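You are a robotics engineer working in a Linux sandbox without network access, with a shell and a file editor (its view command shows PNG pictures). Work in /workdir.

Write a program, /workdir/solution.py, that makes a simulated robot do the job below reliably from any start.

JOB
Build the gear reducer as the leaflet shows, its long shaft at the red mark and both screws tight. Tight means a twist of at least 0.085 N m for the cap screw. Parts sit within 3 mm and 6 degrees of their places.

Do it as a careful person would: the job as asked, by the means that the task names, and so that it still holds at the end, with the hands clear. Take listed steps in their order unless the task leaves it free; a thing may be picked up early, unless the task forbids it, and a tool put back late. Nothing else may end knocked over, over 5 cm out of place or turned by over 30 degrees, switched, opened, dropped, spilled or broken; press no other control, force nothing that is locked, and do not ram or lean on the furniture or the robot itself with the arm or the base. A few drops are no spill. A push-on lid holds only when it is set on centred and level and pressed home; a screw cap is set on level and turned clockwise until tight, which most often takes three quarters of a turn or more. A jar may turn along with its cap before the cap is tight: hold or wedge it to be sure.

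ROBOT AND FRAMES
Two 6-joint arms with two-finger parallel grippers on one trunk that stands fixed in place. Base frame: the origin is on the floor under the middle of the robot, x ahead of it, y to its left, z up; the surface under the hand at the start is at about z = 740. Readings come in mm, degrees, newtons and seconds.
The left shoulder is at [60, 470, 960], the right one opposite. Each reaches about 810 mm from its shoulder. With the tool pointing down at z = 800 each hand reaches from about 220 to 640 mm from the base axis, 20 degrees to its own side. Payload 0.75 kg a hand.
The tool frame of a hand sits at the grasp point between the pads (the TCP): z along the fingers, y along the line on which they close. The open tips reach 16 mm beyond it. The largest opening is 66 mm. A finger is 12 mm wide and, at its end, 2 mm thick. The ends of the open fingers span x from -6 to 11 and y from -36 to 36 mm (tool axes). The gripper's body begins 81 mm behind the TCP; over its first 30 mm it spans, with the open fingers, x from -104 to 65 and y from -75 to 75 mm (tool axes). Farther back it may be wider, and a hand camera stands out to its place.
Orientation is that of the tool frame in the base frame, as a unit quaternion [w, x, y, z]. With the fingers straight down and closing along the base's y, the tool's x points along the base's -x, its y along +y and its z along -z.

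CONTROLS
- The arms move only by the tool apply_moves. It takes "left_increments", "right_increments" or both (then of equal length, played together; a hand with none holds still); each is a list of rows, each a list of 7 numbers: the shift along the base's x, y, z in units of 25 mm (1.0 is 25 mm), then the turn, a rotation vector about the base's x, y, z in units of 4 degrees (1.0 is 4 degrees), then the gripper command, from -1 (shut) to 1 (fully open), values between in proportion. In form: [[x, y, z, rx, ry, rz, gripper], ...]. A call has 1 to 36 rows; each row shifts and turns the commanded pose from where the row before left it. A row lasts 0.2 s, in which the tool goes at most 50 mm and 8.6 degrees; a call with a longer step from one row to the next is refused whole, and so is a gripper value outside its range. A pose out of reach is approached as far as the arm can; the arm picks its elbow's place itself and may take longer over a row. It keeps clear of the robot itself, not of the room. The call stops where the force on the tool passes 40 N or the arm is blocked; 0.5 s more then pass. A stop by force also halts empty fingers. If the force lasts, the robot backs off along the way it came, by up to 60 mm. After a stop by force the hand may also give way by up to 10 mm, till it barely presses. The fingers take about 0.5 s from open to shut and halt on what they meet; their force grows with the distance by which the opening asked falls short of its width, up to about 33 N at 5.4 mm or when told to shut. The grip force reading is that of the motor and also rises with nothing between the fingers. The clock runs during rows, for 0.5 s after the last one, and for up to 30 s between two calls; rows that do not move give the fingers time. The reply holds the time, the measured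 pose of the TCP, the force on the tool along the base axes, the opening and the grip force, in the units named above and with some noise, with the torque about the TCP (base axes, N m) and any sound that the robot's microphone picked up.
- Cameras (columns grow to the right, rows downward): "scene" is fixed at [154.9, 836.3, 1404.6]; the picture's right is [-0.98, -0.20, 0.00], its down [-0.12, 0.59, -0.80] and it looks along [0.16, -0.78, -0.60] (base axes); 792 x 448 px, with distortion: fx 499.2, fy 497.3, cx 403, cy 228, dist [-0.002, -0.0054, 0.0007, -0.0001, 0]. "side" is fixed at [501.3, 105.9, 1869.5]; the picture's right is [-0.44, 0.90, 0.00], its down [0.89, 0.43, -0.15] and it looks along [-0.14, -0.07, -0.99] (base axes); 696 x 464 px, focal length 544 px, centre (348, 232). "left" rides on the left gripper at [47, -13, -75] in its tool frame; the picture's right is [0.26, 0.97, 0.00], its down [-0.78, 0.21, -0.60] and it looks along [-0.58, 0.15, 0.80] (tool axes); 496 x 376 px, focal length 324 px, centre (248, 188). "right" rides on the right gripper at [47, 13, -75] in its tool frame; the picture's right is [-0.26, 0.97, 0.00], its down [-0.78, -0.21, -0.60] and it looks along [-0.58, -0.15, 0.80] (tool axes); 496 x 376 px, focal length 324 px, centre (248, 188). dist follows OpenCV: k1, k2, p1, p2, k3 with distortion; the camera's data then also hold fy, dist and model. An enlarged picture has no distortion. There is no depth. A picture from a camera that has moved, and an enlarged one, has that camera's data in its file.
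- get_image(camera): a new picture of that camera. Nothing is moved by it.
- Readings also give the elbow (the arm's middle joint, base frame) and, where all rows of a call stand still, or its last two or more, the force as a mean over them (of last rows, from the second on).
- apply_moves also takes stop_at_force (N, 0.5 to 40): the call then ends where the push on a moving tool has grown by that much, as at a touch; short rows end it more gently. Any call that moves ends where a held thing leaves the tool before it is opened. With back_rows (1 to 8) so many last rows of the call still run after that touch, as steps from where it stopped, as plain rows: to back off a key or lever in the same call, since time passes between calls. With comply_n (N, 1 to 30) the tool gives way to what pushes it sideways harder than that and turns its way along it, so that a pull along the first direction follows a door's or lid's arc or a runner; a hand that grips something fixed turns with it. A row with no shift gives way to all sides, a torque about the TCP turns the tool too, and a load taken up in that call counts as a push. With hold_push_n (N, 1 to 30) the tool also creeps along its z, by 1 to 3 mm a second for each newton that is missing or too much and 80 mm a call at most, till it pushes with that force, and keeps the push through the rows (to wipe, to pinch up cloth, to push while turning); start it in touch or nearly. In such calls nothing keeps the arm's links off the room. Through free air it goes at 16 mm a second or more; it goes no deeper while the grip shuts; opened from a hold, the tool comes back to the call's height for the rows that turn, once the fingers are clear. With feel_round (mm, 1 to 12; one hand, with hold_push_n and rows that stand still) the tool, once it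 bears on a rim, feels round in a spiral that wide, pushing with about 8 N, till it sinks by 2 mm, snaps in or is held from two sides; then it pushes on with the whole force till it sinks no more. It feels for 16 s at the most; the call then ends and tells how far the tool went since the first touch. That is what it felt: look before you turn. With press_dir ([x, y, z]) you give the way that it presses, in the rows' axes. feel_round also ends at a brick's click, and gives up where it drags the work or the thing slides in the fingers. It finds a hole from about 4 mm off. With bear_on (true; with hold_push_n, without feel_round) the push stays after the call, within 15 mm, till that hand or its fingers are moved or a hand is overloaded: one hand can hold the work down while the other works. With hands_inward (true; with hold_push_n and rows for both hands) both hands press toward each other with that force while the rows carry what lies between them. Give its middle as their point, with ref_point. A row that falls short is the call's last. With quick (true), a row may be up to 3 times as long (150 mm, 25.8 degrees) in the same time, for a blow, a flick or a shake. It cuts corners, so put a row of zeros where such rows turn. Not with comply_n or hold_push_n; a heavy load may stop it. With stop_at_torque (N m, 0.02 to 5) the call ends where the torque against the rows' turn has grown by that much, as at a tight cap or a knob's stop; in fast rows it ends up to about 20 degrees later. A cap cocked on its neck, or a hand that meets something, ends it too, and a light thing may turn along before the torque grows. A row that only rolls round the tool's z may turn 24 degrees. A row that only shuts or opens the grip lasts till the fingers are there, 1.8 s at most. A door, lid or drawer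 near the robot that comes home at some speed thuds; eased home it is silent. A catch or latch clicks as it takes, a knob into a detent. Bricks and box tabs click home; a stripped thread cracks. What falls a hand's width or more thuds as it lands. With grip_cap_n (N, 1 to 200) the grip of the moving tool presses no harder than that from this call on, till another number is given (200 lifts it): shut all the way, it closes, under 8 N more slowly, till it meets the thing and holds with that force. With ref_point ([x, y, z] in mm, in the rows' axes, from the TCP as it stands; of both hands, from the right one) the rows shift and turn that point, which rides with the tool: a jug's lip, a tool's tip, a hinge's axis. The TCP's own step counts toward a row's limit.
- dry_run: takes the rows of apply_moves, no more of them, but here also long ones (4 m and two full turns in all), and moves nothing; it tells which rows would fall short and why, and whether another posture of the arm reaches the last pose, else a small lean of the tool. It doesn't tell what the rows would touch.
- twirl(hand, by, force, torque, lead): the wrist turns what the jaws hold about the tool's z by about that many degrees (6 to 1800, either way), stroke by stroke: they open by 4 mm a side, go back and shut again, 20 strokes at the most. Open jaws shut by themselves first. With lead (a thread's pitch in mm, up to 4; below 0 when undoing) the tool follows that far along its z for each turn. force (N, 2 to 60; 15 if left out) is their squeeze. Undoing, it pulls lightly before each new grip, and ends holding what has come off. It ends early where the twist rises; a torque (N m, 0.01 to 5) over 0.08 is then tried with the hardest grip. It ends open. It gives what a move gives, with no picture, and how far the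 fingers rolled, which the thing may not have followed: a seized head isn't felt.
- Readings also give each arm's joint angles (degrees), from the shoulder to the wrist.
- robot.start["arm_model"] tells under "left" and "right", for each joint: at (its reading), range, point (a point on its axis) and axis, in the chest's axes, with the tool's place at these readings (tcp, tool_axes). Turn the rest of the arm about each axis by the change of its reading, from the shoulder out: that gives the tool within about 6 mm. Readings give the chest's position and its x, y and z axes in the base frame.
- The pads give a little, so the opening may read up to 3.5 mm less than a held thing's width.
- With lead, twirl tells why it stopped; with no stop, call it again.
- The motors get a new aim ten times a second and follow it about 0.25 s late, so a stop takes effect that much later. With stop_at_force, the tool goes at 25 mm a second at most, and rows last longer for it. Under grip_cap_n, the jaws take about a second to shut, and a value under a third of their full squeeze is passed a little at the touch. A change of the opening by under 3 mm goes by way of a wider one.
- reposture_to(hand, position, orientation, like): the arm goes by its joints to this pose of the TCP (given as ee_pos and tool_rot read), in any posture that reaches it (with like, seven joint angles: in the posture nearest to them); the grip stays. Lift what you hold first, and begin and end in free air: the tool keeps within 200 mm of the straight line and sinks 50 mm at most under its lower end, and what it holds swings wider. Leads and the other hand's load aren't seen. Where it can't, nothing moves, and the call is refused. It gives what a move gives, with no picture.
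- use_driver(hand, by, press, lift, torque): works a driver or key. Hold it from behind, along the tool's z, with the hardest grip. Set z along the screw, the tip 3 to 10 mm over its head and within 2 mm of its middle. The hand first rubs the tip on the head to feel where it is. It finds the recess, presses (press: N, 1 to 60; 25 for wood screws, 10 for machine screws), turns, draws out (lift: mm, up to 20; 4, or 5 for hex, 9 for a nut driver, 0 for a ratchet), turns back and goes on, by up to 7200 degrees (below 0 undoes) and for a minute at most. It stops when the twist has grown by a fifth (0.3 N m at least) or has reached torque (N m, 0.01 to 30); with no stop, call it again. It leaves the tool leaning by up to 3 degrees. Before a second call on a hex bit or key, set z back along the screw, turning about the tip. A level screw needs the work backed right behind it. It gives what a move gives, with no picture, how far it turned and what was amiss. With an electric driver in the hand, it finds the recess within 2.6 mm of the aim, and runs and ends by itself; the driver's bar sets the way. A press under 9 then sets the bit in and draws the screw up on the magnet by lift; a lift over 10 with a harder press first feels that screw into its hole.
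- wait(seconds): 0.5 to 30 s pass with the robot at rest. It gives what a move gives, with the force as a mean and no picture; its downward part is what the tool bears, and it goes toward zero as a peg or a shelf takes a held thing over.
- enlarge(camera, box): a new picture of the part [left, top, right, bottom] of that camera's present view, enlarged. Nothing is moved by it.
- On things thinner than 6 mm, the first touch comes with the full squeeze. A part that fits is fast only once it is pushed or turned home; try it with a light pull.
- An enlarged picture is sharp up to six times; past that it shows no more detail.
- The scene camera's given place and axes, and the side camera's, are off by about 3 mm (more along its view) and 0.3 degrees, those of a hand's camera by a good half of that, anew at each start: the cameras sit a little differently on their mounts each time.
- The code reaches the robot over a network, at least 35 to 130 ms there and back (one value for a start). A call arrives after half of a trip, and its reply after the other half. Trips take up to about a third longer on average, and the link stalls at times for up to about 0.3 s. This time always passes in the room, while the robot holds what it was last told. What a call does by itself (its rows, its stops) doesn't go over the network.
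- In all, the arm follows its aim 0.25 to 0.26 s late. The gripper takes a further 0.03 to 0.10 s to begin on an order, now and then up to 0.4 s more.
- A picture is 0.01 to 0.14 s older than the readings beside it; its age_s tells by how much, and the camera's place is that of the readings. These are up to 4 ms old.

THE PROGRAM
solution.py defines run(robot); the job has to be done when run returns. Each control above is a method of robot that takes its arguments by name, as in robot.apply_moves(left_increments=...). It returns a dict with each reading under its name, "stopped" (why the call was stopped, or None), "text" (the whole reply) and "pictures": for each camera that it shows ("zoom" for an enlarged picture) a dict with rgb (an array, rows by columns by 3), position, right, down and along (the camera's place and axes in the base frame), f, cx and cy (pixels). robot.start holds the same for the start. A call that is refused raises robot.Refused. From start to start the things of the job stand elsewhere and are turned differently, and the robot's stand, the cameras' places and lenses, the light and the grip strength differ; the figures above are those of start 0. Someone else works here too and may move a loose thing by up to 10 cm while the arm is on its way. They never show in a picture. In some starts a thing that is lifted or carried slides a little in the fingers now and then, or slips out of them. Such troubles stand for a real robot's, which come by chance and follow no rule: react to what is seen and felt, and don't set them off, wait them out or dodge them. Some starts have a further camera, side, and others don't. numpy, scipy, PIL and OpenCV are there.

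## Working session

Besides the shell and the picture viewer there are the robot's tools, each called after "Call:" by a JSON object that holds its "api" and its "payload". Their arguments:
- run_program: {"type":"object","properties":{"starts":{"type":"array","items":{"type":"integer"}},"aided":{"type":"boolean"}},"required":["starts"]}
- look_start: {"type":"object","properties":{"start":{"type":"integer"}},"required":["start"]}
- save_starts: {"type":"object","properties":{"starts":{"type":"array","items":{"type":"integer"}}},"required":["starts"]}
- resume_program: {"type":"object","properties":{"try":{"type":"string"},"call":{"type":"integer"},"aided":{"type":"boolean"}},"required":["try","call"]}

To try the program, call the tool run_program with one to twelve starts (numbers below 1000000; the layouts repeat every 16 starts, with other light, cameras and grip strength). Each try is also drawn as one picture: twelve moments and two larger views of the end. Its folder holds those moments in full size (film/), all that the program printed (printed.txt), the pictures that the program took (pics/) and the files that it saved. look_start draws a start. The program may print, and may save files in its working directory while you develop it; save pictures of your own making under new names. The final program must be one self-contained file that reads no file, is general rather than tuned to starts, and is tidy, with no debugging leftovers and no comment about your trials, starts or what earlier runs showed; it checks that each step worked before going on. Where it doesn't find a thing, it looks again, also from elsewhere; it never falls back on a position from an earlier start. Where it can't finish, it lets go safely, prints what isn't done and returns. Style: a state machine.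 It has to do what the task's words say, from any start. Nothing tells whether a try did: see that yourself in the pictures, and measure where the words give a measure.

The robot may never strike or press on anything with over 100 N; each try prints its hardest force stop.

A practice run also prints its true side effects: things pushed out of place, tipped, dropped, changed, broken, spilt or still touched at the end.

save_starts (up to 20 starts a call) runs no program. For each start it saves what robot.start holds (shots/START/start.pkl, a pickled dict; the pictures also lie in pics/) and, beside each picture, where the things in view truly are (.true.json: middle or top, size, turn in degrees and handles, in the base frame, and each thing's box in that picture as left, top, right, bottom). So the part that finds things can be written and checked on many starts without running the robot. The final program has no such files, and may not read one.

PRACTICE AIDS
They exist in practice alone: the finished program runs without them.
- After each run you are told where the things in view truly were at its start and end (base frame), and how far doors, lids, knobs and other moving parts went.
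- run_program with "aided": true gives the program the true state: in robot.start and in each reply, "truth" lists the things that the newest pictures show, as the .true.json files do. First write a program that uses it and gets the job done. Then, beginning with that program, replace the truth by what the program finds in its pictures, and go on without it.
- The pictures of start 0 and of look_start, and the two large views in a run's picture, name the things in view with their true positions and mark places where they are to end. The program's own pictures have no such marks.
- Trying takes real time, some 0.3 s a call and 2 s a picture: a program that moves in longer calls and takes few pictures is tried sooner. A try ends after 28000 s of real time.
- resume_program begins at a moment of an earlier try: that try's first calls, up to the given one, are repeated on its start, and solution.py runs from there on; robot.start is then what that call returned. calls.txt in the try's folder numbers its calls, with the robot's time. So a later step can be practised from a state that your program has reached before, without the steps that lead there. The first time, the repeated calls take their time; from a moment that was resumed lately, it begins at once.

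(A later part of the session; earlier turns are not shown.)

```bash
cd /workdir; cat src/55_finding.py
```

```text
# ---------------------------------------------------------------- finding things

STANDING = (1, 1, 90, 20, 20, 4)
LYING = (8, 8, 8, 10, 10, 10)
NOTICED = (BEARING, BLUE_HOUSING, GREEN_HOUSING, SMALL_GEAR, LARGE_GEAR, WHEEL)  # even where they aren't looked for


def is_upright(T):
    return tilt_of(T) < 45


def middle_of(thing):
    return carry(thing.pose, [[0, 0, thing.shape.height / 2]])[0]


def either_way(thing):
    """Its pose and, if it is lying, that pose rolled a little and with the ends swapped."""
    if is_upright(thing.pose):
        return thing.pose
    return about(middle_of(thing), spin(np.array([0, 0, 180, 180]))) @ thing.pose @ spin(np.array([0, 30, 0, 30]))


def oriented(view, shape, T):
    """Of the poses that look like T by the shape's own edges, the one whose bore is turned as in the picture."""
    if shape.bore:
        match = fit(view, shape.bore, T @ spin(shape.bore.turns(T)), (0.1, 0.1, 90, 1, 1, 0.1), 1, pivot=shape.height)
        turns = np.arange(-90, 90, shape.period)
        if match.quality > 0.6:
            return T @ spin(turns[np.abs(wrap(turns - yaw_of(inv(T) @ match.pose), shape.bore.period)).argmin()])
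    return T


def standing(bench, shape):
    """The poses, over the origin, in which a thing may stand on the table."""
    return upright([0, 0, bench.table], shape.turns(shape.stands)) @ shape.stands


def fallen(bench, shape):
    """The poses, over the origin, in which a flat thing may have come to rest on or against another."""
    tilt, way = grid((12, 28), np.arange(0, 360, 45))
    leaning = shift(z=shape.radius * np.sin(np.radians(tilt))) @ spin(way) @ pose(rot(1, tilt)) @ spin(-way)
    rests = np.vstack([shift(z=[0, 15, 35])] + [leaning] * (shape is not BAR))
    return shift(z=bench.table) @ (rests[:, None] @ spin(shape.turns(np.eye(4)))).reshape(-1, 4, 4)


def identify(bench, arm, view, point, options):
    """The thing that shows at the point, or None; an option is a shape, poses in which it may rest and their spread."""
    confirmed = []
    for shape, rests, spread in options:
        spots = carry(rests, shape.spots)
        guesses = pose(p=view.on_level(view.pixels([point])[0], spots[..., 2:]) - spots) @ rests[:, None]
        pivot = shape.spots[0][2] if spread is LYING else 0.0
        rough = fit(view, shape, guesses, spread, shape.span, pivot=pivot)
        if rough.quality > 0.4 and rough.share > 0.35:
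            close = bench.look(arm, surroundings(Thing(shape, rough.pose), 12))
            match = fit(close, shape, either_way(Thing(shape, rough.pose)), spread, 6, pivot=pivot)
            match = fit(close, shape, match.pose, spread, pivot=pivot)
            say("  identify", shape.name, rough.quality, rough.share, match.quality, match.share, match.pose[:3, 3], yaw_of(match.pose), tilt_of(match.pose), show(shape.name, close, (shape, match.pose, ())))  #dev
            if match.quality > (0.6 if shape in NOTICED + (BASE, RACK, TOOL_BLOCK) and spread is not LYING else 0.7) and match.share > 0.5:
                confirmed.append((match.count, Thing(shape, oriented(close, shape, match.pose))))
    return max(confirmed, key=lambda entry: entry[0])[1] if confirmed else None


def set_on_support(bench, thing, eye):
    """Moves a thing that was just seen along the line of sight, till it rests on what lies under it."""
    T = thing.pose
    if tilt_of(T) < (6 if len(bench.area) else 45):
        level = bench.support(T[:3, 3], thing)
        if thing.shape is BAR and T[2, 3] > level + 6:
            level += STICKS.height
        thing.pose = upright(eye + (T[:3, 3] - eye) * (level - eye[2]) / (T[2, 3] - eye[2]), yaw_of(T))
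    elif not is_upright(T):
        lowest = [min(carry(T, solid.corners), key=lambda corner: corner[2]) for solid in thing.shape.solids]
        gap, sight = min(point[2] - bench.support(point, thing) for point in lowest), middle_of(thing) - eye
        thing.pose = pose(p=-gap * sight / sight[2]) @ T


def register(bench, thing, wanted):
    """Enters a thing that was found: as a new one if one is missing, else as a known one that has been moved."""
    def distance(other):
        return norm(middle_of(other) - middle_of(thing))

    twin = min(bench.all_of(thing.shape), key=distance, default=None)
    if twin and distance(twin) < (15 if thing.shape in wanted else 125):
        twin.pose = thing.pose
    elif thing.shape is BASE:
        bench.reducer.pose = thing.pose
        bench.things.append(bench.reducer)
    elif thing.shape in wanted:
        bench.things.append(thing)
        if not len(bench.area):
            bench.things += [Thing(shape, thing.pose @ T) for shape, T in COMES_WITH.get(thing.shape, [])]


def notice(bench, arm, missing):
    """Takes a picture and enters what it shows and isn't known yet; missing tells which shapes are looked for."""
    view = bench.look(arm)
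    view.screens += arm.held().bodies() if arm.load else []
    show("search", view)  #dev
    seated = [Thing(thing.shape, bench.reducer.pose @ thing.pose) for thing in bench.reducer.shape.things]

    def is_new(point, things):
        reached = point[0] > 100 and min(norm(point[:2] - other.shoulder[:2]) for other in bench.arms) < 800
        known = [body for thing in things for body in thing.bodies()]
        return reached and unhidden(point[None], view.T[:3, 3], view.screens + known, 1.0)[0]

    def enter(point, options):
        thing = identify(bench, arm, view, point, options)
        if thing:
            set_on_support(bench, thing, view.T[:3, 3])
            register(bench, thing, missing())
        return thing

    for area, paint, pixel in sorted(view.patches(bench.table + 12), key=lambda patch: -patch[0]):
        point = view.on_level(pixel, bench.table)
        shapes = [shape for shape in dict.fromkeys([*missing(), *(NOTICED if bench.things else ())])
                  if shape.paint == paint and shape.patch[0] < area < shape.patch[1]]
        if shapes and is_new(point, [thing for thing in bench.things + seated
                                     if thing is not bench.reducer and paint in (thing.shape.paint, "odd")]):
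            spread = STANDING if bench.things else LOOSELY
            if not enter(point, [(shape, standing(bench, shape), spread) for shape in shapes]) and len(bench.area):
                enter(point, [(shape, fallen(bench, shape), LYING) for shape in shapes if shape in missing() and shape.lies is None])
    for stand in list(bench.things):
        for shape, T in COMES_WITH.get(stand.shape, []):
            thing = Thing(shape, stand.pose @ T)
            vacant = all(norm(other.pose[:3, 3] - thing.pose[:3, 3]) > 15 for other in bench.all_of(shape))
            if shape in missing() and vacant and view.inside(view.pixels([middle_of(thing)]), 40)[0] and sight_loose(bench, arm, thing, 0.6):
                bench.things.append(thing)
    for shape in missing():
        if shape.lies is not None:
            rods = (rod for rod in view.rods(bench.table + 10, shape.thickness, shape.height)
                    if is_new(view.on_level(view.pixels([rod[0]])[0], bench.table + 25), bench.things))
            for point, direction in islice(rods, 6):
                if shape in missing():
                    rests = upright([0, 0, bench.support(point + [0, 0, 12])], direction + np.array([-5, 0, 5, 175, 180, 185]))
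                    stands = shift(z=[0, 12, 22])[:, None] @ standing(bench, shape)[::2]
                    enter(point, [(shape, rests @ shape.lies, LYING), (shape, stands.reshape(-1, 4, 4), STANDING)])


def search(bench, missing, near=None, looks=24):
    """Looks over the table from one place after another, first near the point, till nothing is missing."""
    cells = np.column_stack(grid(np.arange(190, 740, 30), np.arange(-630, 631, 30), [bench.table + 10]))
    interest = np.ones(len(cells)) if near is None else 0.003 + np.exp(-norm(cells[:, :2] - near[:2], axis=1) / 70)
    options = []
    for arm in bench.arms:
        bearing, reach, pitch, turn = grid(np.arange(-72, 13, 12), (290, 390, 480), (-20, 0), (-30, 0, 30))
        bearing = bearing * np.sign(arm.shoulder[1])
        points = np.c_[arm.shoulder[:2] + reach[:, None] * unit(bearing), np.full(len(reach), bench.table + 250)]
        tools = hand_pose(points, bearing + turn, pitch)
        for tool in tools[arm.ease(tools) > 3]:
            view = bench.view_from(arm, tool)
            seen = view.inside(view.pixels(cells), 35) & (norm(cells - view.T[:3, 3], axis=1) < 480)
            seen[seen] = unhidden(cells[seen], view.T[:3, 3], finger_bodies(tool, MAX_OPENING), 7)
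            options.append((arm, tool, seen))

    def gain(option):
        other, goal, covered = option
        return interest[covered].sum() / (1 + norm(goal[:3, 3] - other.tool()[:3, 3]) / 600 + 0.6 * (other is not arm))

    for _ in range(looks):
        if not missing():
            return
        arm, tool, seen = options.pop(int(np.argmax([gain(option) for option in options])))
        arm.grip = MAX_OPENING
        bench.make_way_for(arm)
        bench.travel(arm, tool)
        notice(bench, arm, missing)
        interest[seen] *= 0.15


def sight_loose(bench, arm, thing, quality=0.48):
    """Measures the pose of a loose thing near where it is taken to be; tells whether it is there."""
    shape, old = thing.shape, thing.pose
    view, others = bench.look(arm, surroundings(thing, 14)), bench.bodies(thing)
    turns = shape.turns(old)
    turned = about(middle_of(thing), spin(turns[(np.abs(turns) < 9.1) | (np.ptp(turns) < 60)]))
    guesses, pivot = turned[:, None] @ either_way(thing), 0.0 if is_upright(old) else shape.pinch
    match = Match(old)
    for spread in ((1, 1, 90, 20, 20, 0.7), (0.5, 0.5, 90, 20, 20, 4), (3, 3, 90, 20, 20, 4)) if is_upright(old) else (LYING,):
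        if match.quality < 0.7:
            other = fit(view, shape, fit(view, shape, guesses, spread, 14, others, pivot).pose, spread, 0, others, pivot)
            match = other if other.quality > match.quality + 0.1 else match
    T = match.pose
    level = min((old[2, 3], bench.support(T[:3, 3], thing)), key=lambda z: abs(z - T[2, 3]))
    if match.quality > 0.45 and abs(level - T[2, 3]) < 5 and tilt_of(T) < 6:
        middle = view.on_level(view.pixels(carry(T, [[0, 0, shape.pinch]]))[0], level + shape.pinch)
        match = fit(view, shape, upright([*middle[:2], level], yaw_of(T)), (0.3, 0.3, 90, 20, 20, 1), 1.5, others, shape.pinch)
        T = upright([*carry(match.pose, [[0, 0, shape.pinch]])[0, :2], level], yaw_of(oriented(view, shape, match.pose)))
    say("  inspect", shape.name, match.quality, match.count, to_twist(inv(old) @ match.pose), yaw_of(T), show(shape.name, view, (shape, match.pose, others)), truth_near(bench, thing))  #dev
    if match.quality < quality or match.count < 14:
        return False
    thing.pose = T
    if not is_upright(T):
        set_on_support(bench, thing, view.T[:3, 3])
        thing.pose = thing.pose if norm(thing.pose[:3, 3] - T[:3, 3]) < 4 else T
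    return True


def inspect(bench, arm, thing):
    """Measures a loose thing under the hand, if need be from elsewhere; takes it off the list if it isn't there."""
    if not any(sight_loose(bench, arm, thing) for _ in chain([None], other_views(bench, arm, middle_of(thing), 1))):
        bench.things.remove(thing)
        raise Lost(thing.shape, thing.pose[:3, 3], "isn't where it was")


def sight_load(bench, arm):
    """Measures how the load sits in the fingers, where it may have slid or swivelled; tells whether that worked."""
    shape = arm.load
    slides = shift(z=-np.arange(0, shape.height - shape.pinch + 1, 5.0))
    view = bench.look(arm, np.vstack([surroundings(Thing(shape, arm.held().pose @ T), 6) for T in slides[[0, -1]]]))
    others, spread = bench.bodies(), (3, 3, 3, 2, 2, 2)

    def best(poses):
        rough = fit(view, shape, view.tool @ poses, spread, 3, others, shape.pinch)
        return fit(view, shape, rough.pose, spread, 0, others, shape.pinch)

    match = best(arm.in_hand)
    if match.quality < 0.7:
        swivels = about(PINCH, pose(rot(1, np.arange(-40, 41, 8.0))))
        other = best(swivels[:, None] @ arm.in_hand @ slides)
        match = other if other.quality > match.quality + 0.12 and other.count > match.count else match
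    say("  held", match.quality, match.count, to_twist(inv(view.tool @ arm.in_hand @ shift(z=shape.pinch)) @ match.pose @ shift(z=shape.pinch)), arm.opening(), show("held", view, (shape, match.pose, others)))  #dev
    if match.quality > 0.5 and match.count > 15:
        arm.in_hand = inv(view.tool) @ match.pose
        return True
    return False


def sight_base(bench, arm, point, wide=False):
    """Measures the reducer's pose in a picture of the part round the point; tells whether enough of it showed."""
    reducer, old = bench.reducer, bench.reducer.pose
    view = bench.look(arm, None if wide else point + box_points(-70, 70, -70, 70, -30, 0, 140))
    others = (Thing(arm.load, view.tool @ arm.in_hand).bodies() if arm.load else []) + bench.bodies(reducer)
    guess, spread = shift(z=bench.table - old[2, 3]) @ old, (0.3, 0.3, 1.5 if wide else 0.6, 4, 4, 1.2)
    match = fit(view, reducer.shape, guess, spread, 5, others)
    for span, turns in ((25, np.arange(-8, 9, 2)), (110, np.arange(-30, 31, 3))):
        if wide and match.quality < 0.6:
            rough = fit(view, reducer.shape, guess @ spin(turns), (0.3, 0.3, 9, 90, 90, 1), span, others)
            other = fit(view, reducer.shape, rough.pose, spread, 5, others)
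            match = other if other.count > max(match.count, 60) else match
    say("  base", match.quality, match.count, to_twist(inv(old) @ match.pose), show("base", view, (reducer.shape, match.pose, others)))  #dev
    if match.quality < 0.5 or match.count <= (30 if match.quality > 0.7 else 45):
        return False
    if arm.load is not BAR or match.count > 100 or norm(to_twist(inv(old) @ match.pose)) > 7:  # the bar hides too much
        here, turned = carry(inv(old), [point]), spin(yaw_of(match.pose))
        reducer.pose = pose(p=(carry(match.pose, here) - carry(turned, here))[0]) @ turned
        reducer.pose[2, 3] = np.clip(reducer.pose[2, 3], bench.table - 2, bench.table + 2)
    return True


def other_views(bench, arm, point, count):
    """Takes the arm to one place after another from which its camera sees the point."""
    for distance, turn in ((260, -35), (260, 35), (340, 0), (220, 0))[:count]:
        tools = bench.viewpoints(arm, point, (distance, distance + 40), (0, 15, 30), turn + np.array([-15, 0, 15]))
        if len(tools):
            bench.make_way_for(arm)
            bench.travel(arm, tools[arm.ease(tools).argmax()])
            yield


def find_reducer(bench, arm):
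    """Looks for the reducer from other places, with the other hand where this one is full; gives the arm that saw it."""
    middle = bench.reducer.pose[:3, 3] + [0, 0, 40]
    for looker in sorted(bench.arms, key=lambda other: (other.load is not None, other is not arm)):
        if not looker.load:
            looker.grip = MAX_OPENING
        if any(sight_base(bench, looker, middle, wide=True) for _ in other_views(bench, looker, middle, 4)):
            return looker
    raise Setback("the base isn't where it was")


def sight_seated(bench, arm, step, thing):
    """Measures the pose of a thing that was let go in its place; gives its turn and shift from there, or None."""
    reducer, shape = bench.reducer, thing.shape
    place = step.place @ spin(yaw_of(inv(reducer.pose @ step.place) @ thing.pose))
    expected = Thing(shape, reducer.pose @ place)
    view, others = bench.look(arm, surroundings(expected, 40)), bench.bodies()
    frame = fit(view, reducer.shape, reducer.pose, (0.3, 0.3, 1, 3, 3, 1), 3, expected.bodies() + bench.bodies(reducer))
    P = (frame.pose if frame.quality > 0.5 and frame.count > 30 else reducer.pose) @ place
    turned = P @ spin(shape.turns(P) if shape.period < 180 else np.zeros(1))

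    def best(heights, spread):
        rough = fit(view, shape, turned[:, None] @ shift(z=heights), spread, 2, others, shape.pinch)
        return fit(view, shape, rough.pose, spread, 0, others, shape.pinch)

    match = seated = best([0.0], (1, 1, 5, 1.5, 1.5, 1))
    free = best(np.arange(0, step.entry + 3, 4.0), (4, 4, 5, 2, 2, 4))
    if free.quality > seated.quality + 0.1 and free.count > seated.count:
        match = free
    miss = to_twist(inv(P) @ match.pose)
    say("  seated", frame.quality, frame.count, "|", seated.quality, seated.count, to_twist(inv(P) @ seated.pose), "|", free.quality, free.count, to_twist(inv(P) @ free.pose), show("check", view, (shape, match.pose, others), (reducer.shape, frame.pose, expected.bodies())), truth_near(bench, thing))  #dev
    if match.quality < 0.5 or match.count < 14:
        return None
    thing.pose = expected.pose @ inv(P) @ match.pose
    return miss


def check_seated(bench, arm, step, thing, felt):
    """Whether a thing that was let go sits in its place; felt tells that the hand had brought it all the way down.

    Where the first picture leaves a doubt, more are taken."""
    place = bench.reducer.pose @ step.place
    views, doubts = other_views(bench, arm, place[:3, 3] + [0, 0, thing.shape.height], 3), 0
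    slop, aside = (max(step.slop, 0.6 * step.hold), 7) if felt and step.hold > 5 else (step.slop, 3.5)
    for _ in chain([None], views):
        miss = sight_seated(bench, arm, step, thing)
        if miss is None:
            continue
        square = thing.shape.fits < 180 or abs(wrap(yaw_of(inv(place) @ thing.pose), 180)) < 6
        if square and abs(miss[5]) < slop and norm(miss[3:5]) < aside and norm(miss[:2]) < aside:
            return True
        doubts += 1
        if doubts > 1:
            break
    return False


def sight_part(bench, arm, thing, point):
    """Measures anew, near the point, a thing in the reducer, which may have turned, leant over or, being a screw, sunk."""
    reducer, shape = bench.reducer, thing.shape
    guess = Thing(shape, reducer.pose @ thing.pose)
    points = surroundings(guess, 8)
    points[:, 2] = np.maximum(points[:, 2], points[:, 2].max() - 30)
    view = bench.look(arm, point + box_points(-35, 35, -35, 35, 0, 1, 70) if shape is BAR else points)
    others = [(reducer.pose @ T, solid) for other in [Thing(BASE, np.eye(4))] + reducer.shape.things
              if other is not thing for T, solid in other.bodies()] + (arm.held().bodies() if arm.load else [])
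    heights = np.array([-2.0, 0.0, 2.0]) if shape is SCREW else np.zeros(1)
    guesses = guess.pose @ spin(shape.turns(guess.pose) if shape.period < 180 else np.zeros(1))[:, None] @ shift(z=heights)
    spread = (0.1, 0.1, 1, 4, 4, 0.5) if shape is BAR else (0.5, 0.5, 5, 2, 2, 0.5 + heights[-1])
    match = fit(view, shape, guesses, spread, 7 if shape is BAR else 3, others, shape.height)
    match = fit(view, shape, match.pose, spread, 0, others, shape.height)
    T = inv(reducer.pose) @ match.pose
    say("   part", shape.name, match.quality, match.count, carry(T, [[0, 0, shape.height]])[0], yaw_of(T), "was", thing.pose[:2, 3], yaw_of(thing.pose), show("part", view, (shape, match.pose, others)))  #dev
    quality, count = (0.7, 25) if isinstance(shape, Shaft) else (0.55, 14)
    if match.quality > quality and match.count > count:
        level = max(T[2, 3], SCREW_SEAT - 1) if shape is SCREW else thing.pose[2, 3]
        reducer.pose = reducer.pose @ shift(*reducer.shape.seat(thing, T, level))
```

```bash
cd /workdir; cat src/60_plan.py; cat dev/lg.sh; cat dev/rp.py
```

```text
# ---------------------------------------------------------------- the leaflet's steps, and how to hold things for them

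class Step:
    """A shape's place on the base, and the catches at which it may hang on its way down.

    A catch is a level, the method of Fitting that gets past it, and the size of that method's steps."""

    def __init__(self, shape, along, level, catches, play=2.5, pushes=3, slop=2.8, yaw=0.0):
        self.shape, self.along, self.place = shape, along, upright([along, 0, level], yaw)
        self.catches = [(height - level, cure, size) for height, cure, size in catches]
        self.entry = self.catches[0][0]
        self.hold = min(height for height, cure, _ in self.catches if cure != "mesh")  # past this, it is safe to let go
        self.play = play      # it is let go at most this far above its place,
        self.pushes = pushes  # or after so many pushes that get it no farther,
        self.slop = slop      # and must then be seen at most this far above or below

    def __str__(self):
        return "seating a %s, %+.0f mm along the base" % (self.shape.name, self.along)

    def mouths(self, assembly, height):
        """What it has to go into or over at that height above its place."""
        return [assembly.mouth(along, self.place[2, 3] + height) for along in (Base.seats if self.shape is BAR else [self.along])]

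    def mates(self, assembly):
        """The seated things that it has to fit."""
        return [thing for _, thing in self.mouths(assembly, self.entry) + [(None, assembly.partner(self))] if thing]

    def pose(self, reducer):
        """The pose in which it is to be seated; a gear's bore has to match its shaft."""
        return reducer.pose @ self.place @ spin(yaw_of(self.mates(reducer.shape)[0].pose) if self.shape.bore else 0.0)

    def offset(self, reducer, height):
        """How far the mouths at that height lie off its place."""
        middle = np.mean([point for point, _ in self.mouths(reducer.shape, height)], 0)
        return reducer.pose[:2, :2] @ (middle[:2] - self.place[:2, 3])


class Tightening:
    def __init__(self, along):
        self.shape, self.along = SCREW, along
        self.turned = 0.0   # degrees so far
        self.mark = np.inf  # how far the screw stood out when it was last seen to have sunk,
        self.since = 0.0    # and the degrees since then
        self.stops = 0      # strokes that the screw's twist has ended

    def record(self, standing_out, turn, resisted):
        """Enters a stroke; the pictures tell only within about 4 mm how far the screw stands out."""
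        self.turned += turn
        if standing_out < self.mark - 0.8:
            self.mark, self.since = standing_out, 0.0
        if standing_out < 4.8:
            self.since += turn
            self.stops += resisted and (standing_out < 2 or self.turned > 360 * (THREAD - 1.2))

    def is_tight(self):
        """Where slanting fingers hide the twist, they have at last to slip round a head that sinks no more."""
        return self.stops >= 2 or self.since > 720 and self.turned > 360 * (THREAD + 1)

    def __str__(self):
        return "tightening the screw %+.0f mm along the base" % self.along


def leaflet():
    first, middle, last = Base.seats
    housings = list(zip((BLUE_HOUSING, GREEN_HOUSING, BLUE_HOUSING), Base.seats))
    foot, lower, upper, posts, top = 24.0, 43.0, 65.0, Base.height, Base.height + BAR.height
    long, short, flats = (foot + LONG_SHAFT.height, "seek", 2), (foot + SHORT_SHAFT.height, "seek", 2), (foot + 64.5, "swing", 8)
    teeth, lip = Gear.disc + 0.5, (long[0] - BAR.height, "seek", 2)
    return ([Step(shape, x, Base.plate, [(18.8, "corner", 6)], play=2.2, slop=1.7, yaw=90) for shape, x in housings]
            + [Step(BEARING, x, 28.4, [(Base.plate + shape.height, "seek", 0.8)], play=3, pushes=0, slop=2.2) for shape, x in housings]
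            + [Step(shape, x, foot, [(40, "seek", 1.5)], slop=5)
               for shape, x in zip((LONG_SHAFT, SHORT_SHAFT, STEPPED_SHAFT), Base.seats)]
            + [Step(SMALL_GEAR, first, lower, [long, short, flats]),
               Step(LARGE_GEAR, middle, lower, [short, flats, (lower + teeth, "mesh", 2)]),
               Step(SMALL_GEAR, middle, upper, [short, flats]),
               Step(LARGE_GEAR, last, upper, [short, flats, (upper + teeth, "mesh", 2)]),
               Step(BAR, 0, posts, [long, lip, short], slop=3.5)]
            + [Step(SCREW, x, SCREW_SEAT + THREAD, [(top, "seek", 1.2), (posts, "seek", 1.5)], play=3.5, pushes=1, slop=5)
               for x in Base.posts]
            + [Tightening(x) for x in Base.posts]
            + [Step(WHEEL, first, 108, [(long[0] - 2, "swing", 35)], pushes=4)])


SCREW_SEAT = Base.height + BAR.height - SCREW.shank  # the level of a tight screw's tip
THREAD = 6.5  # how far a screw stands out when it rests on the start of its thread
PITCHES, HEADINGS = np.arange(-35, 91, 5.0), np.arange(0, 360, 10.0)
GAP, RELEASE_GAP = 7.0, 4.0  # between each open finger and the thing
HOVER = 18.0  # how far over the first catch a held thing is lined up
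MARGINAL = 25.0  # what it adds to the strain of a pose that it lies at the very end of the reach or the room
HAND_OVER = 3.0  # what setting a thing down and taking it again adds to the strain of a plan


def hand_on(shape, T, heading, pitch):
    """The tool on a thing at T; the heading counts from the thing's own turn."""
    point = carry(T, [[0, 0, shape.pinch]])[0]
    lean = np.clip((PLATFORM[0] + 75 - point[0]) / 2, 0, 14) if shape is BAR else 0.0  # away from the robot's stand
    return pinching(point, rot(1, lean) @ T[:3, :3] @ hand_pose(0, heading, pitch)[..., :3, :3])


def squared(shape, in_hand):
    """A pose in the tool frame, after the closing fingers have set the thing square and in their middle."""
    point, axis = carry(in_hand, [[0, 0, shape.pinch]])[0], in_hand[:3, 2]
    return shift(y=-point[1]) @ about(point, from_twist(np.r_[np.degrees(np.cross(axis, axis * [1, 0, 1])), 0, 0, 0])) @ in_hand


def overhang(thing):
    """How far a thing rises above the point at which it is gripped."""
    return surroundings(thing, 0)[:, 2].max() - carry(thing.pose, [[0, 0, thing.shape.pinch]])[0, 2]


def every_grip(shape, T):
    """The tool poses on a thing at T, by pitch (rows) and heading."""
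    pitch, heading = np.meshgrid(PITCHES, HEADINGS, indexing="ij")
    return hand_on(shape, T, heading, pitch)


def strain(arm, tools, rise):
    """How awkward it is for the arm to be at the tool poses, and up to rise above them; infinite out of reach."""
    ease = np.minimum(arm.ease(tools), arm.ease(shift(z=rise) @ tools))
    turned = tools @ pose(DOWN)
    askew = wrap(yaw_of(turned) - arm.bearing(tools[..., :3, 3]))
    costs = (tilt_of(turned) / 25) ** 2 + (askew / 80) ** 2 + np.maximum(0, 2 - ease / 10) ** 2 + MARGINAL * (ease < 0)
    return np.where(ease > -2.5, costs, np.inf)


def awkwardness(bench, arm, tools, rise, points, without=None):
    """The strain, and more where the points of the hand have little room or something has gone wrong before."""
    costs = strain(arm, tools, rise)
    for mishap in bench.mishaps:
        apart = to_twist((inv(mishap) @ tools).reshape(-1, 4, 4)) / [20, 20, 30, 25, 25, 25]
        costs += 3 * np.exp(-(apart ** 2).sum(1)).reshape(costs.shape)
    usable = np.isfinite(costs)
    room = bench.clearance(tools[usable], points, 9, without)
    costs[usable] += np.where(room < -1.5, np.inf, (3 - room / 3) ** 2 / 2 + MARGINAL * (room < 0.7))
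    return costs


def taking(bench, arm, thing, without=None):
    """The awkwardness of every grip on a thing; the fingers have to close along a level line, and on its flats."""
    shape, tools = thing.shape, every_grip(thing.shape, thing.pose)
    usable = np.abs(tools[..., 2, 1]) < (0.25 if shape is BAR else 0.15)
    usable &= (HEADINGS % shape.grips == 0) | (not is_upright(thing.pose))
    costs = np.full(usable.shape, np.inf)
    costs[usable] = awkwardness(bench, arm, tools[usable], 35, hand_points(shape.width + 2 * GAP), without)
    return costs + 6.0 * (PITCHES[:, None] > 60) * (shape is SCREW)  # its tip would be out of the camera's view


def putting(bench, arm, step, tools):
    """The awkwardness of tool poses at a step's place; their last axis goes once round it."""
    costs = awkwardness(bench, arm, tools, step.entry + HOVER, hand_points(step.shape.width + 2 * RELEASE_GAP, False))
    swing = int(max(size for _, _, size in step.catches) // 8)
    if isinstance(step.shape, Housing):  # it is tilted down on the side away from the arm
        costs += np.clip(6 - arm.ease(shift(*20 * unit(arm.bearing(step.pose(bench.reducer)[:3, 3]))) @ tools), 0, 16) / 2
    if step.shape is SCREW:  # it swivels easily in slanting fingers
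        costs += (np.maximum(tilt_of(tools @ pose(DOWN)) - 35, 0) / 6) ** 2
    return costs + sum(2.0 * (np.roll(costs, k, -1) > MARGINAL) for k in range(-swing, swing + 1))


def setting_down(bench, arm, shape, tools, without=None):
    return awkwardness(bench, arm, tools, 35, hand_points(shape.width + 2 * GAP), without)


def pair(shape, take, put):
    """The best way to take and to put at one pitch: its cost, the pitch's row and the two headings' columns."""
    total = np.where((HEADINGS[:, None] - HEADINGS) % shape.fits == 0, take[:, :, None] + put[:, None, :], np.inf)
    return (total.min(), *np.unravel_index(total.argmin(), total.shape))


def outside(spots, points):
    """How far, seen from above, the spots lie outside the hull of the points."""
    outline = ConvexHull(points[:, :2]).equations
    return (spots[..., :2] @ outline[:, :2].T + outline[:, 2]).max(-1)


def distance_to_things(bench, spots, without=None):
    return np.min([outside(spots, carry(T, solid.corners)) for T, solid in bench.bodies(without)], 0)


def room_at(bench, shape, spots, without=None):
    return distance_to_things(bench, spots, without) - min(shape.radius, 45)


def free_spots(bench, shape, without=None):
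    """Places on the table with room for the shape, and what the lack of more room costs at each."""
    spots = np.column_stack(grid(np.arange(200, 700, 25), np.arange(-600, 601, 25), [bench.table]))
    spots = spots[outside(spots, bench.area) < -min(shape.radius, 45) / 3]
    room = room_at(bench, shape, spots, without)
    return spots[room > 12], (np.maximum(0, 70 - room[room > 12]) / 30) ** 2


def likely_spots(spots, costs, count):
    """The cheapest spots that lie some way from each other."""
    chosen = []
    for k in np.argsort(costs)[:np.isfinite(costs).sum()]:
        if len(chosen) < count and all(norm(spots[k] - other) > 60 for other in chosen):
            chosen.append(spots[k])
    return chosen


class Leg:
    """An arm takes a thing with a grip, to its place or, where there is a spot, to that spot on the table."""

    def __init__(self, cost, arm, thing, row, column, spot=None):
        self.cost, self.arm, self.thing, self.spot = cost, arm, thing, spot
        self.pitch, self.heading = PITCHES[row], HEADINGS[column]

    def tool(self):
        return hand_on(self.thing.shape, self.thing.pose, self.heading, self.pitch)


def legs_by_a_spot(bench, shape, thing, first, take, second, put):
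    """Legs that bring the thing to where it can be taken again, by the second arm, and put in its place."""
    spots, costs = free_spots(bench, shape, thing)
    for arm, other_end in ((first, take), (second, put)):
        tools = hand_pose(spots[:, None] + [0, 0, shape.pinch], arm.bearing(spots)[:, None], PITCHES)
        costs = costs + (strain(arm, tools, 35) + other_end.min(1)).min(1)
    for spot in likely_spots(spots, costs, 3):
        down, up = (setting_down(bench, arm, shape, every_grip(shape, pose(p=spot)), thing) for arm in (first, second))
        for k in np.flatnonzero(HEADINGS < shape.fits):
            cost, row, column, _ = pair(shape, take, np.roll(down, -k, 1))
            cost += pair(shape, np.roll(up, -k, 1), put)[0] + HAND_OVER * (2 if shape is SCREW else 1)
            yield Leg(cost, first, thing, row, column, upright(spot, HEADINGS[k]))


def laid(shape, spot):
    """The poses in which a rod may be laid on the spot."""
    return upright(spot, HEADINGS[::3]) @ shift(x=-shape.height / 2) @ shape.lies


def legs_to_turn(bench, thing, first, take, second, put):
    """Legs that lay a fallen rod down again, so that the second arm can take it from its upper end."""
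    shape = thing.shape
    spots, costs = free_spots(bench, shape, thing)
    costs = costs + sum(strain(arm, hand_pose(spots, arm.bearing(spots), 0), 35) for arm in (first, second))
    put = np.where(PITCHES[:, None] < 50, np.minimum(put, 15), put)  # with such a grip it can be stood on the table
    for spot in likely_spots(spots, costs, 4):
        for P in laid(shape, spot):
            down, up = (taking(bench, arm, Thing(shape, P), thing) for arm in (first, second))
            cost, row, column, _ = pair(shape, take, down)
            yield Leg(cost + pair(shape, up, put)[0] + HAND_OVER, first, thing, row, column, P)


def best_leg(bench, step):
    """The next leg toward doing the step, or None; a thing that lies loose on the base is taken first."""
    shape, footprint = step.shape, surroundings(bench.reducer, 0)
    things = [thing for thing in bench.all_of(shape) if outside(middle_of(thing), footprint) < 0] or bench.all_of(shape)
    puts = {arm: putting(bench, arm, step, every_grip(shape, step.pose(bench.reducer))) for arm in bench.arms}
    takes = {(arm, thing): taking(bench, arm, thing) for arm in bench.arms for thing in things}
    legs = []
    for (arm, thing), take in takes.items():
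        cost, row, column, _ = pair(shape, take, puts[arm])
        legs.append(Leg(cost, arm, thing, row, column))
    first, thing = min(takes, key=lambda key: takes[key].min())
    second = min(puts, key=lambda arm: puts[arm].min())
    if shape is not BAR and takes[first, thing].min() + puts[second].min() + HAND_OVER < min(leg.cost for leg in legs):
        legs += legs_by_a_spot(bench, shape, thing, first, takes[first, thing], second, puts[second])
    if not is_upright(thing.pose) and min(leg.cost for leg in legs) > MARGINAL + 10:
        for arm in bench.arms:
            legs += legs_to_turn(bench, thing, first, takes[first, thing], arm, puts[arm] + HAND_OVER * (arm is not second))
    return min((leg for leg in legs if np.isfinite(leg.cost)), key=lambda leg: leg.cost, default=None)


def aim_at_place(bench, arm, step):
    """The turn about the vertical with which the arm had best seat its load, or None if it can't."""
    costs = putting(bench, arm, step, step.pose(bench.reducer) @ spin(HEADINGS) @ inv(arm.in_hand))
    costs[HEADINGS % step.shape.fits > 0] = np.inf
    return HEADINGS[costs.argmin()] if np.isfinite(costs.min()) else None


def aim_at_table(bench, arm, spot=None):
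    """The pose in which the arm had best set its load down, on the spot if it can; or None."""
    shape = arm.load
    spots, costs = free_spots(bench, shape)
    costs = costs + strain(arm, upright(spots[:, None], HEADINGS[::3]) @ inv(arm.in_hand), 35).min(1)
    choices = [upright(point, HEADINGS) for point in likely_spots(spots, costs, 12 if shape is BAR else 4)]
    near = likely_spots(spots, norm(spots - arm.tool()[:3, 3], axis=1), 4)
    if shape.lies is not None:
        choices += [(laid(shape, point)[:, None] @ spin(HEADINGS)).reshape(-1, 4, 4) for point in near]
    if spot is not None:
        choices.insert(0, spot @ spin(HEADINGS[HEADINGS % shape.fits == 0]))
    for lean in (10, -10, 20, -20, 35, -35):  # from these it tips onto the table by itself
        T = from_twist(np.r_[lean * arm.in_hand[1, :3], 0, 0, 0])
        lowest = surroundings(Thing(shape, T), 0)[:, 2].min()
        choices += [upright(point - [0, 0, lowest], HEADINGS) @ T for point in near]
    for poses in choices:
        poses = poses[np.abs((poses @ inv(arm.in_hand))[:, 2, 1]) < 0.3]
        costs = awkwardness(bench, arm, poses @ inv(arm.in_hand), 35, hand_points(shape.width + 2 * RELEASE_GAP, False))
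        if shape is BAR:
            along = carry(poses, np.outer(np.linspace(-shape.radius, shape.radius, 14), [1, 0, 0]))
            costs[(distance_to_things(bench, along).min(1) < 24) | (outside(along, bench.area).max(1) > 60)] = np.inf
        if np.isfinite(costs).any():
            return poses[costs.argmin()]
    return None


def vantage(bench, arm, tool, point, mates=()):
    """A pose near the tool's, with the load above all of the reducer, from which the mates and much round the point show."""
    reducer = bench.reducer
    ahead = np.r_[unit(yaw_of(tool @ pose(DOWN))), 0]
    lowest = carry(tool, bench.moving_points(arm))[:, 2].min()
    back, side, up = grid((0, 40, 80, 130, 190), (-100, -45, 0, 45, 100), max(bench.table + 135 - lowest, 0) + np.array([0, 30]))
    tools = pose(p=np.outer(-back, ahead) + np.outer(side, np.cross([0, 0, 1], ahead)) + np.outer(up, [0, 0, 1])) @ tool
    points = carry(reducer.pose, own_edges(reducer.shape, carry(inv(reducer.pose), [(tools[0] @ arm.lens())[:3, 3]])[0])[:, :3])
    weights = np.where(norm(points[:, :2] - point[:2], axis=1) < 80, 1.0, 0.4)
    tops = [point if thing.shape is BAR else carry(reducer.pose @ thing.pose, [[0, 0, thing.shape.height]])[0] for thing in mates]
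    scores = 20 * np.minimum(arm.ease(tools) - 2, 0) - np.hypot(back, side) / 3 - up / 3
    scores += 5 * (bench.clearance(tools, bench.moving_points(arm), 12) - 12)
    for k, option in enumerate(tools):
        view = bench.view_from(arm, option)
        load = Thing(arm.load, option @ arm.in_hand).bodies() if arm.load else []
        seen, *shown = (view.inside(view.pixels(some)) & unhidden(some, view.T[:3, 3], view.screens + load, margin)
                        for some, margin in [(points, 1)] + [(top - [[0, 0, 0], [0, 0, 15]], 7) for top in tops])
        scores[k] += min(weights[seen].sum(), 140) + 25 * np.sum(shown)
    return tools[scores.argmax()]


Strokes = namedtuple("Strokes", "arm pitch first last")  # each goes from the first heading to the last


def stroke_plan(bench, head):
    """The strokes with which a screw's head is best turned; None if no arm reaches it."""
    options = []
    for arm in bench.arms:
        for pitch in np.arange(0, 56, 5.0):
            headings = arm.bearing(head) + np.arange(-140, 141, 5.0)
            tools = hand_pose(head, headings, pitch)
            ease = np.minimum(arm.ease(tools), arm.ease(shift(z=12) @ tools))
            ease[ease > 0] *= bench.clearance(tools[ease > 0], hand_points(SCREW.width + 2 * RELEASE_GAP, False), 5) > 2
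            for margin in (0, 4, 8):
                ends = np.flatnonzero(np.diff(np.r_[0, ease > margin, 0])).reshape(-1, 2)
                options += [(headings[b - 1] - headings[a] - 1.5 * pitch + 10 * margin,
                             Strokes(arm, pitch, headings[b - 1], headings[a])) for a, b in ends if b - a > 4]
    return max(options, key=lambda option: option[0])[1] if options else None
#!/bin/bash
# lg.sh start from,to  -> compact log
f=$(ls -d /workdir/runs/*_start$1 | tail -1)/log.txt
sed -n "${2:-1,\$}p" $f | grep -v 'calib\|^-- \(approach\|grasp\|present\|line_up\|insert\|release\|check\|plan\|lift\|recover\|stroke\)' | sed 's/stopped in row [0-9]* ([a-z]* hand): //; s/; the commanded pose is now the measured one//; s/-0\. /0 /g; s/-0\.]/0]/g; s/\([0-9]\)\.\([] ,]\)/\1\2/g; s/\([0-9]\)\.0\([], )]\)/\1\2/g; s/^ *//; s/out of reach, approached as far as the arm can/REACH/; s/ \[p\([0-9]*\)\]/ p\1/' | cut -c1-${3:-170}
"""replay helpers: state(run, picture number) -> bench, arm, view, snap"""
exec(open('/workdir/dev/lib.py').read())
import functools
SHAPES={s.name:s for s in list(globals().values()) if isinstance(s,Shape)}
def folder(run): return sorted(glob.glob('/workdir/runs/'+str(run).replace(':','*_start') if ':' in str(run) else f'/workdir/runs/*_start{run}'))[-1]
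@functools.lru_cache(40)
def log(run): return pickle.load(open(folder(run)+'/log.pkl','rb'))
def text(run): return [l.rstrip() for l in open(folder(run)+'/log.txt') if 'joints allow' not in l or '|' in l]
def picture(run,n):
    F=sorted([f for f in glob.glob(f'{folder(run)}/pics/*.png') if '/000_' not in f],key=lambda f:int(f.split('/')[-1].split('_')[0]));N=list(log(run)['snaps']);assert len(F)==len(N),(len(F),len(N));f=F[N.index(n)];d=json.load(open(f[:-4]+'.json'));d['rgb']=cv2.imread(f)[:,:,::-1].copy();return d
@functools.lru_cache(40)
def start_of(n): return pickle.load(open(f'/workdir/shots/{n%16}/start.pkl','rb'))
class FakeRobot:
    def __init__(s,n): s.start=start_of(n)
def state(run,n):
    S=log(run)['snaps'][n];b=Bench(FakeRobot(int(folder(run).split('start')[-1])));arm=b.arms[S['side']=='right'];arm.errors,arm.mount=S['errors'],S['mount']
    b.table=S['table'];b.reducer.pose=S['base'].copy();b.things=[b.reducer if k=='base' else Thing(SHAPES[k],T.copy()) for k,T in S['things']];b.reducer.shape.things=[Thing(SHAPES[k],T.copy()) for k,T in S['seated']]
    pic=picture(run,n);tool=arm.at(arm.inverse(camera_pose(pic)@inv(arm.mount)));arm.opening=lambda:S['opening'];arm.tool=lambda:tool;arm.load=SHAPES.get(S['load']);arm.in_hand=S['in_hand']
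    v=b.view_from(arm,tool,pic);b.look=lambda *a,**k:b.view_from(arm,tool,pic);return b,arm,v,S
def truth(S,word=''):
    T=S['truth'] or [];T=T['things'] if isinstance(T,dict) else T;return [t for t in T if word in t['name']]
VERB=[1]
def say(*a):
    if VERB[0]: print(*[round(float(x),2) if isinstance(x,(float,np.floating)) else x for x in a])
SHOWN=[]
def show(tag,v,*items): SHOWN.append((tag,v,items));return ''
snapshot=truth_near=lambda *a:''
def draw(run,n,plain=False,s=1.0):
    b,arm,v,S=state(run,n);im=cv2.resize((255*(v.rgb/255)**.8).astype(np.uint8),None,fx=s,fy=s,interpolation=cv2.INTER_CUBIC);tags=''
    for tag,items in S.get('shown',[]):
        tags+=' '+tag
        for name,asm,T in [] if plain else items:
            m=b.reducer.shape if asm else SHAPES[name];others=(arm.held().bodies() if arm.load else []) if asm else [] if tag not in('check','inspect') else b.reducer.bodies()
            im=overlay(v,m,T,others,s,im)
    cv2.putText(im,f'{run} p{n}{tags}',(4,im.shape[0]-8),0,.55,(255,255,0),2);return im
```

```bash
cd /workdir; f=$(ls -d runs/*_start225 | tail -1); grep -n "=====\|!!!!" $f/log.txt | cut -c1-140 | head -70
```

```text
40:===== leg blue housing left 14.28 pitch 45.0 320.0 [447.8 371.7 739.9] False
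63:===== leg green housing left 9.92 pitch 0.0 280.0 [351.9 445.3 739.9] [450. 375.]
81:===== leg green housing left 6.78 pitch 35.0 320.0 [450.7 375. 739.9] False
104:===== leg blue housing left 6.77 pitch 35.0 0.0 [484.6 229.6 739.9] False
114:!!!! Slip('the blue housing slipped from the fingers')
119:!!!! Setback("the blue housing doesn't sit in its place")
122:===== leg blue housing left 8.36 pitch 35.0 180.0 [575.6 92.5 756.7] False
145:===== leg bearing left 11.0 pitch 40.0 60.0 [553.9 505.6 739.9] False
167:===== leg bearing left 5.25 pitch 30.0 270.0 [373.2 221.7 739.9] False
189:===== leg bearing left 10.6 pitch 30.0 340.0 [600.3 403.9 739.9] False
192:!!!! 'the bearing has moved'
194:===== leg bearing left 4.1 pitch 20.0 350.0 [593.1 402.6 745.9] False
219:===== leg long shaft left 8.17 pitch 15.0 60.0 [626.2 326.4 745.9] [475. 25.]
236:===== leg long shaft right 4.35 pitch 30.0 180.0 [477. 23.6 739.9] False
259:===== leg short shaft left 3.87 pitch 30.0 60.0 [619.9 266.7 745.9] False
283:===== leg stepped shaft left 1.87 pitch 20.0 60.0 [632.4 386.1 745.9] False
307:===== leg small gear right 6.8 pitch 35.0 40.0 [521.9 -158.7 739.9] False
337:===== leg large gear right 14.1 pitch 45.0 60.0 [371.4 -217.6 739.9] False
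386:!!!! Setback("the large gear doesn't sit in its place")
389:===== leg large gear left 44.93 pitch 25.0 340.0 [572.5 32.1 792.6] False
393:!!!! Lost("the large gear isn't where it was")
410:===== leg large gear right 15.71 pitch 55.0 280.0 [444. -388.4 739.9] False
440:!!!! Jam('the large gear has swivelled in the fingers')
444:!!!! "the large gear can't be seated with this grip"
459:===== leg large gear right 14.84 pitch 50.0 160.0 [574.9 -176.1 739.9] False
506:!!!! Setback("the large gear doesn't sit in its place")
509:!!!! Lost("the large gear can't be reached")
520:!!!! Setback('not found: large gear')
527:!!!! Setback('not found: large gear')
535:!!!! Setback('not found: large gear')
```

```bash
cd /workdir; dev/lg.sh 225 30,135 260
```

```text
identify rack 0.9 0.48 0.68 0.47 [627.8 328.5 738.7] -95.56 1.75 p63
identify blue housing 0.9 0.9 0.98 0.98 [485 229.6 739.3] -87.53 0.16 p64
identify rack 0.94 0.61 0.85 0.56 [631.2 330.4 730.7] -95.98 1.73 p67
identify small gear 0.82 0.54 0.82 0.59 [522.5 -161.3 737.3] -3.5 0.43 p70
identify small gear 0.45 0.45 0.2 0.2 [603.2 -90 732.9] 1.84 2.76 p71
identify hand wheel 0.66 0.67 0.83 0.83 [662.5 -473.2 740 ] 0 2.02 p75
identify small gear 0.46 0.46 0.25 0.25 [600.9 -79.7 739.2] -3.24 1.96 p78
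identify tool block 0.87 0.87 0.74 0.74 [681.6 -280.7 743.2] -102.06 2.59 p93
stock []
===== leg blue housing left 14.28 pitch 45 320 [447.8 371.7 739.9] False
inspect blue housing 0.94 73 [0.1 0.1 0.4 -0.8 -1.4 1.2] -47.86 p96 [([442, 368, 751], -48, 0)]
grasp [0.2 0 0.1 -0.8 -0.6 -0.4] 35.0
held 0.97 97 [0 0.4 -0.2 0.7 -0.4 1 ] 35 p104
base 1 86 [0 0 0 0.2 0.1 0 ] p105
held 0.96 95 [0 0 0.1 0 0 0 ] 35 p107
base 1 24 [-0.2 -0.2 0.1 0.3 0.8 0.8] p108
corner 0 [0.2 -0.3 0 0.4 0.4 0.7] [-0.7 1.3 2.1]
corner 0 [0.1 0.2 0.1 -0.4 1.2 0.5] [-9.1 10.4 3.7]
held 0.74 75 [0.9 1.1 -0.1 -0.4 0.4 0.2] 35 p114
cornered 13.79 2.3 [1 1.6 0.2 1.9 -0.8 1.5] [-1.1 0.6 -0.3]
held 0.92 68 [0 0 0.7 0.2 -0.1 -0.1] 35 p116
inserted [0 -0.1 0.6 1.5 -0.9 0.3]
seated 1 36 | 0.94 65 [0.2 0.2 -1.2 0.2 -0.4 -0.1] | 0.93 64 [0.2 0.2 -1.2 0.2 -0.4 -0.1] p120 [([564, -31, 765], -1, 0)]
===== leg green housing left 9.92 pitch 0 280 [351.9 445.3 739.9] [450 375]
inspect green housing 0.79 93 [-0.1 -0.1 -0.2 -0.8 -1 1 ] 46.19 p122 [([347, 442, 750], 46, 0)]
grasp [0 -0.1 0.3 0 0.1 -0.7] 39.8
-- set_down l green housing t 187.3 call 126
held 0.76 78 [-0.3 -0.4 0.9 0.3 -0.3 0.7] 39.8 p129
held 0.87 89 [-0.4 0 0.1 0 0.1 0 ] 39.8 p132
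touch 6 [0.5 -0.4 5.6] [-3.7 0.6 1.7]
touch 4.7 [1 -0.4 3.9] [1.2 -0.1 1.3]
touch 3.4 [-0.3 -0.2 2.9] [-0.1 -0.5 1.4]
touch 2.1 [-1.1 0.2 1.1] [-2.6 -0.1 3.9]
touch 0.8 [-0.4 0.9 1.1] [0.4 -0.4 -0.4]
touch -0.5 [0.5 0.3 0.9] [-3.4 0 6.6]
stood [-0.1 -0.2 0.3 0.3 -0.5 0.9]
inspect green housing 0.84 101 [-0.1 0 -0.9 -0.3 -0.2 0.7] 89.37 p143 [([445, 372, 750], 89, 0)]
===== leg green housing left 6.78 pitch 35 320 [450.7 375 739.9] False
inspect green housing 0.85 62 [0 0.1 -0.6 0.3 -0.3 1.4] 88.79 p145 [([445, 372, 750], 89, 0)]
grasp [0 0 -0.2 -0.6 -0.9 -0.4] 39.3
held 0.9 83 [-0.2 -0.4 0.5 -0.1 0.3 1.6] 39.3 p152
base 0.83 101 [0 -0.1 0.1 0.4 0.7 0.7] p153
held 0.96 86 [-0.1 0.1 0 0 0 0 ] 39.3 p155
base 0.89 48 [0.4 0 -0.1 -0.1 -0.5 -0.1] p156
corner 0 [0.1 -0.4 0 0.8 0.8 0.2] [-2.4 3.1 3.6]
corner 0 [0.4 0.2 0.1 -0.4 1.1 0.1] [-8 8.1 4 ]
held 0.96 67 [0.1 0.1 -0.5 -0.3 0.3 0.1] 38.6 p162
cornered 11.38 2.9 [0.3 0.6 -0.1 1.8 -1.1 -0.1] [-0.5 1.1 2.7]
held 0.96 67 [0 0 0 0 0 0] 38.6 p164
inserted [0.3 0 0.1 0.7 -0.1 0.1]
seated 0.9 79 | 0.86 69 [0 -0.7 -0.2 0.5 0.2 -0.8] | 0.86 69 [0 -0.7 -0.2 0.5 0.2 -0.8] p168 [([565, 29, 764], 0, 0)]
===== leg blue housing left 6.77 pitch 35 0 [484.6 229.6 739.9] False
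inspect blue housing 0.87 53 [-0.1 0.1 0.2 -0.5 -1.5 0.7] -87.3 p170 [([478, 226, 751], -88, 0)]
grasp [0.1 0.2 -0.1 0.4 -0.4 0.4] 35.8
held 0.98 90 [-0.1 0.4 -0.4 0.9 0.2 0.8] 35.8 p179
base 0.82 147 [-0.1 0.1 -0.2 -0.4 -0.7 0.1] p180
!!!! Slip('the blue housing slipped from the fingers')
seated 0.97 34 | 0.9 26 [-1.7 2.9 -2 -2.4 -0.6 2 ] | 0.9 28 [0.6 4.8 -1.7 0.6 0.7 5.6] p184 [([567, 89, 768], -1, 4)]
seated 0.96 118 | 0.89 92 [-0.3 4 1.2 -2.8 0 1.7] | 0.92 94 [-0.3 4 1.2 -2.7 -0.1 1.9] p186 [([567, 89, 768], -1, 4)]
!!!! Setback("the blue housing doesn't sit in its place")
===== leg blue housing left 8.36 pitch 35 180 [575.6 92.5 756.7] False
inspect blue housing 0.77 47 [0.5 -3.3 0.4 2.1 0 1 ] 179.33 p189 [([567, 89, 768], -1, 4)]
grasp [-0.2 0 0 1.1 0.9 1 ] 35.7
held 0.98 87 [0.5 3.7 1.1 0.8 -0.2 0.3] 35.7 p199
base 0.78 135 [-0.1 0.1 0.1 -0.1 0.6 0 ] p200
held 0.94 85 [0 0.1 0.1 0 0 0 ] 35.7 p202
base 0.93 51 [-0.2 0 0 0.1 -0.6 0 ] p203
corner 0 [0.4 0.3 0.4 -0.8 1 2.5] [-4.4 4.9 0.7]
```

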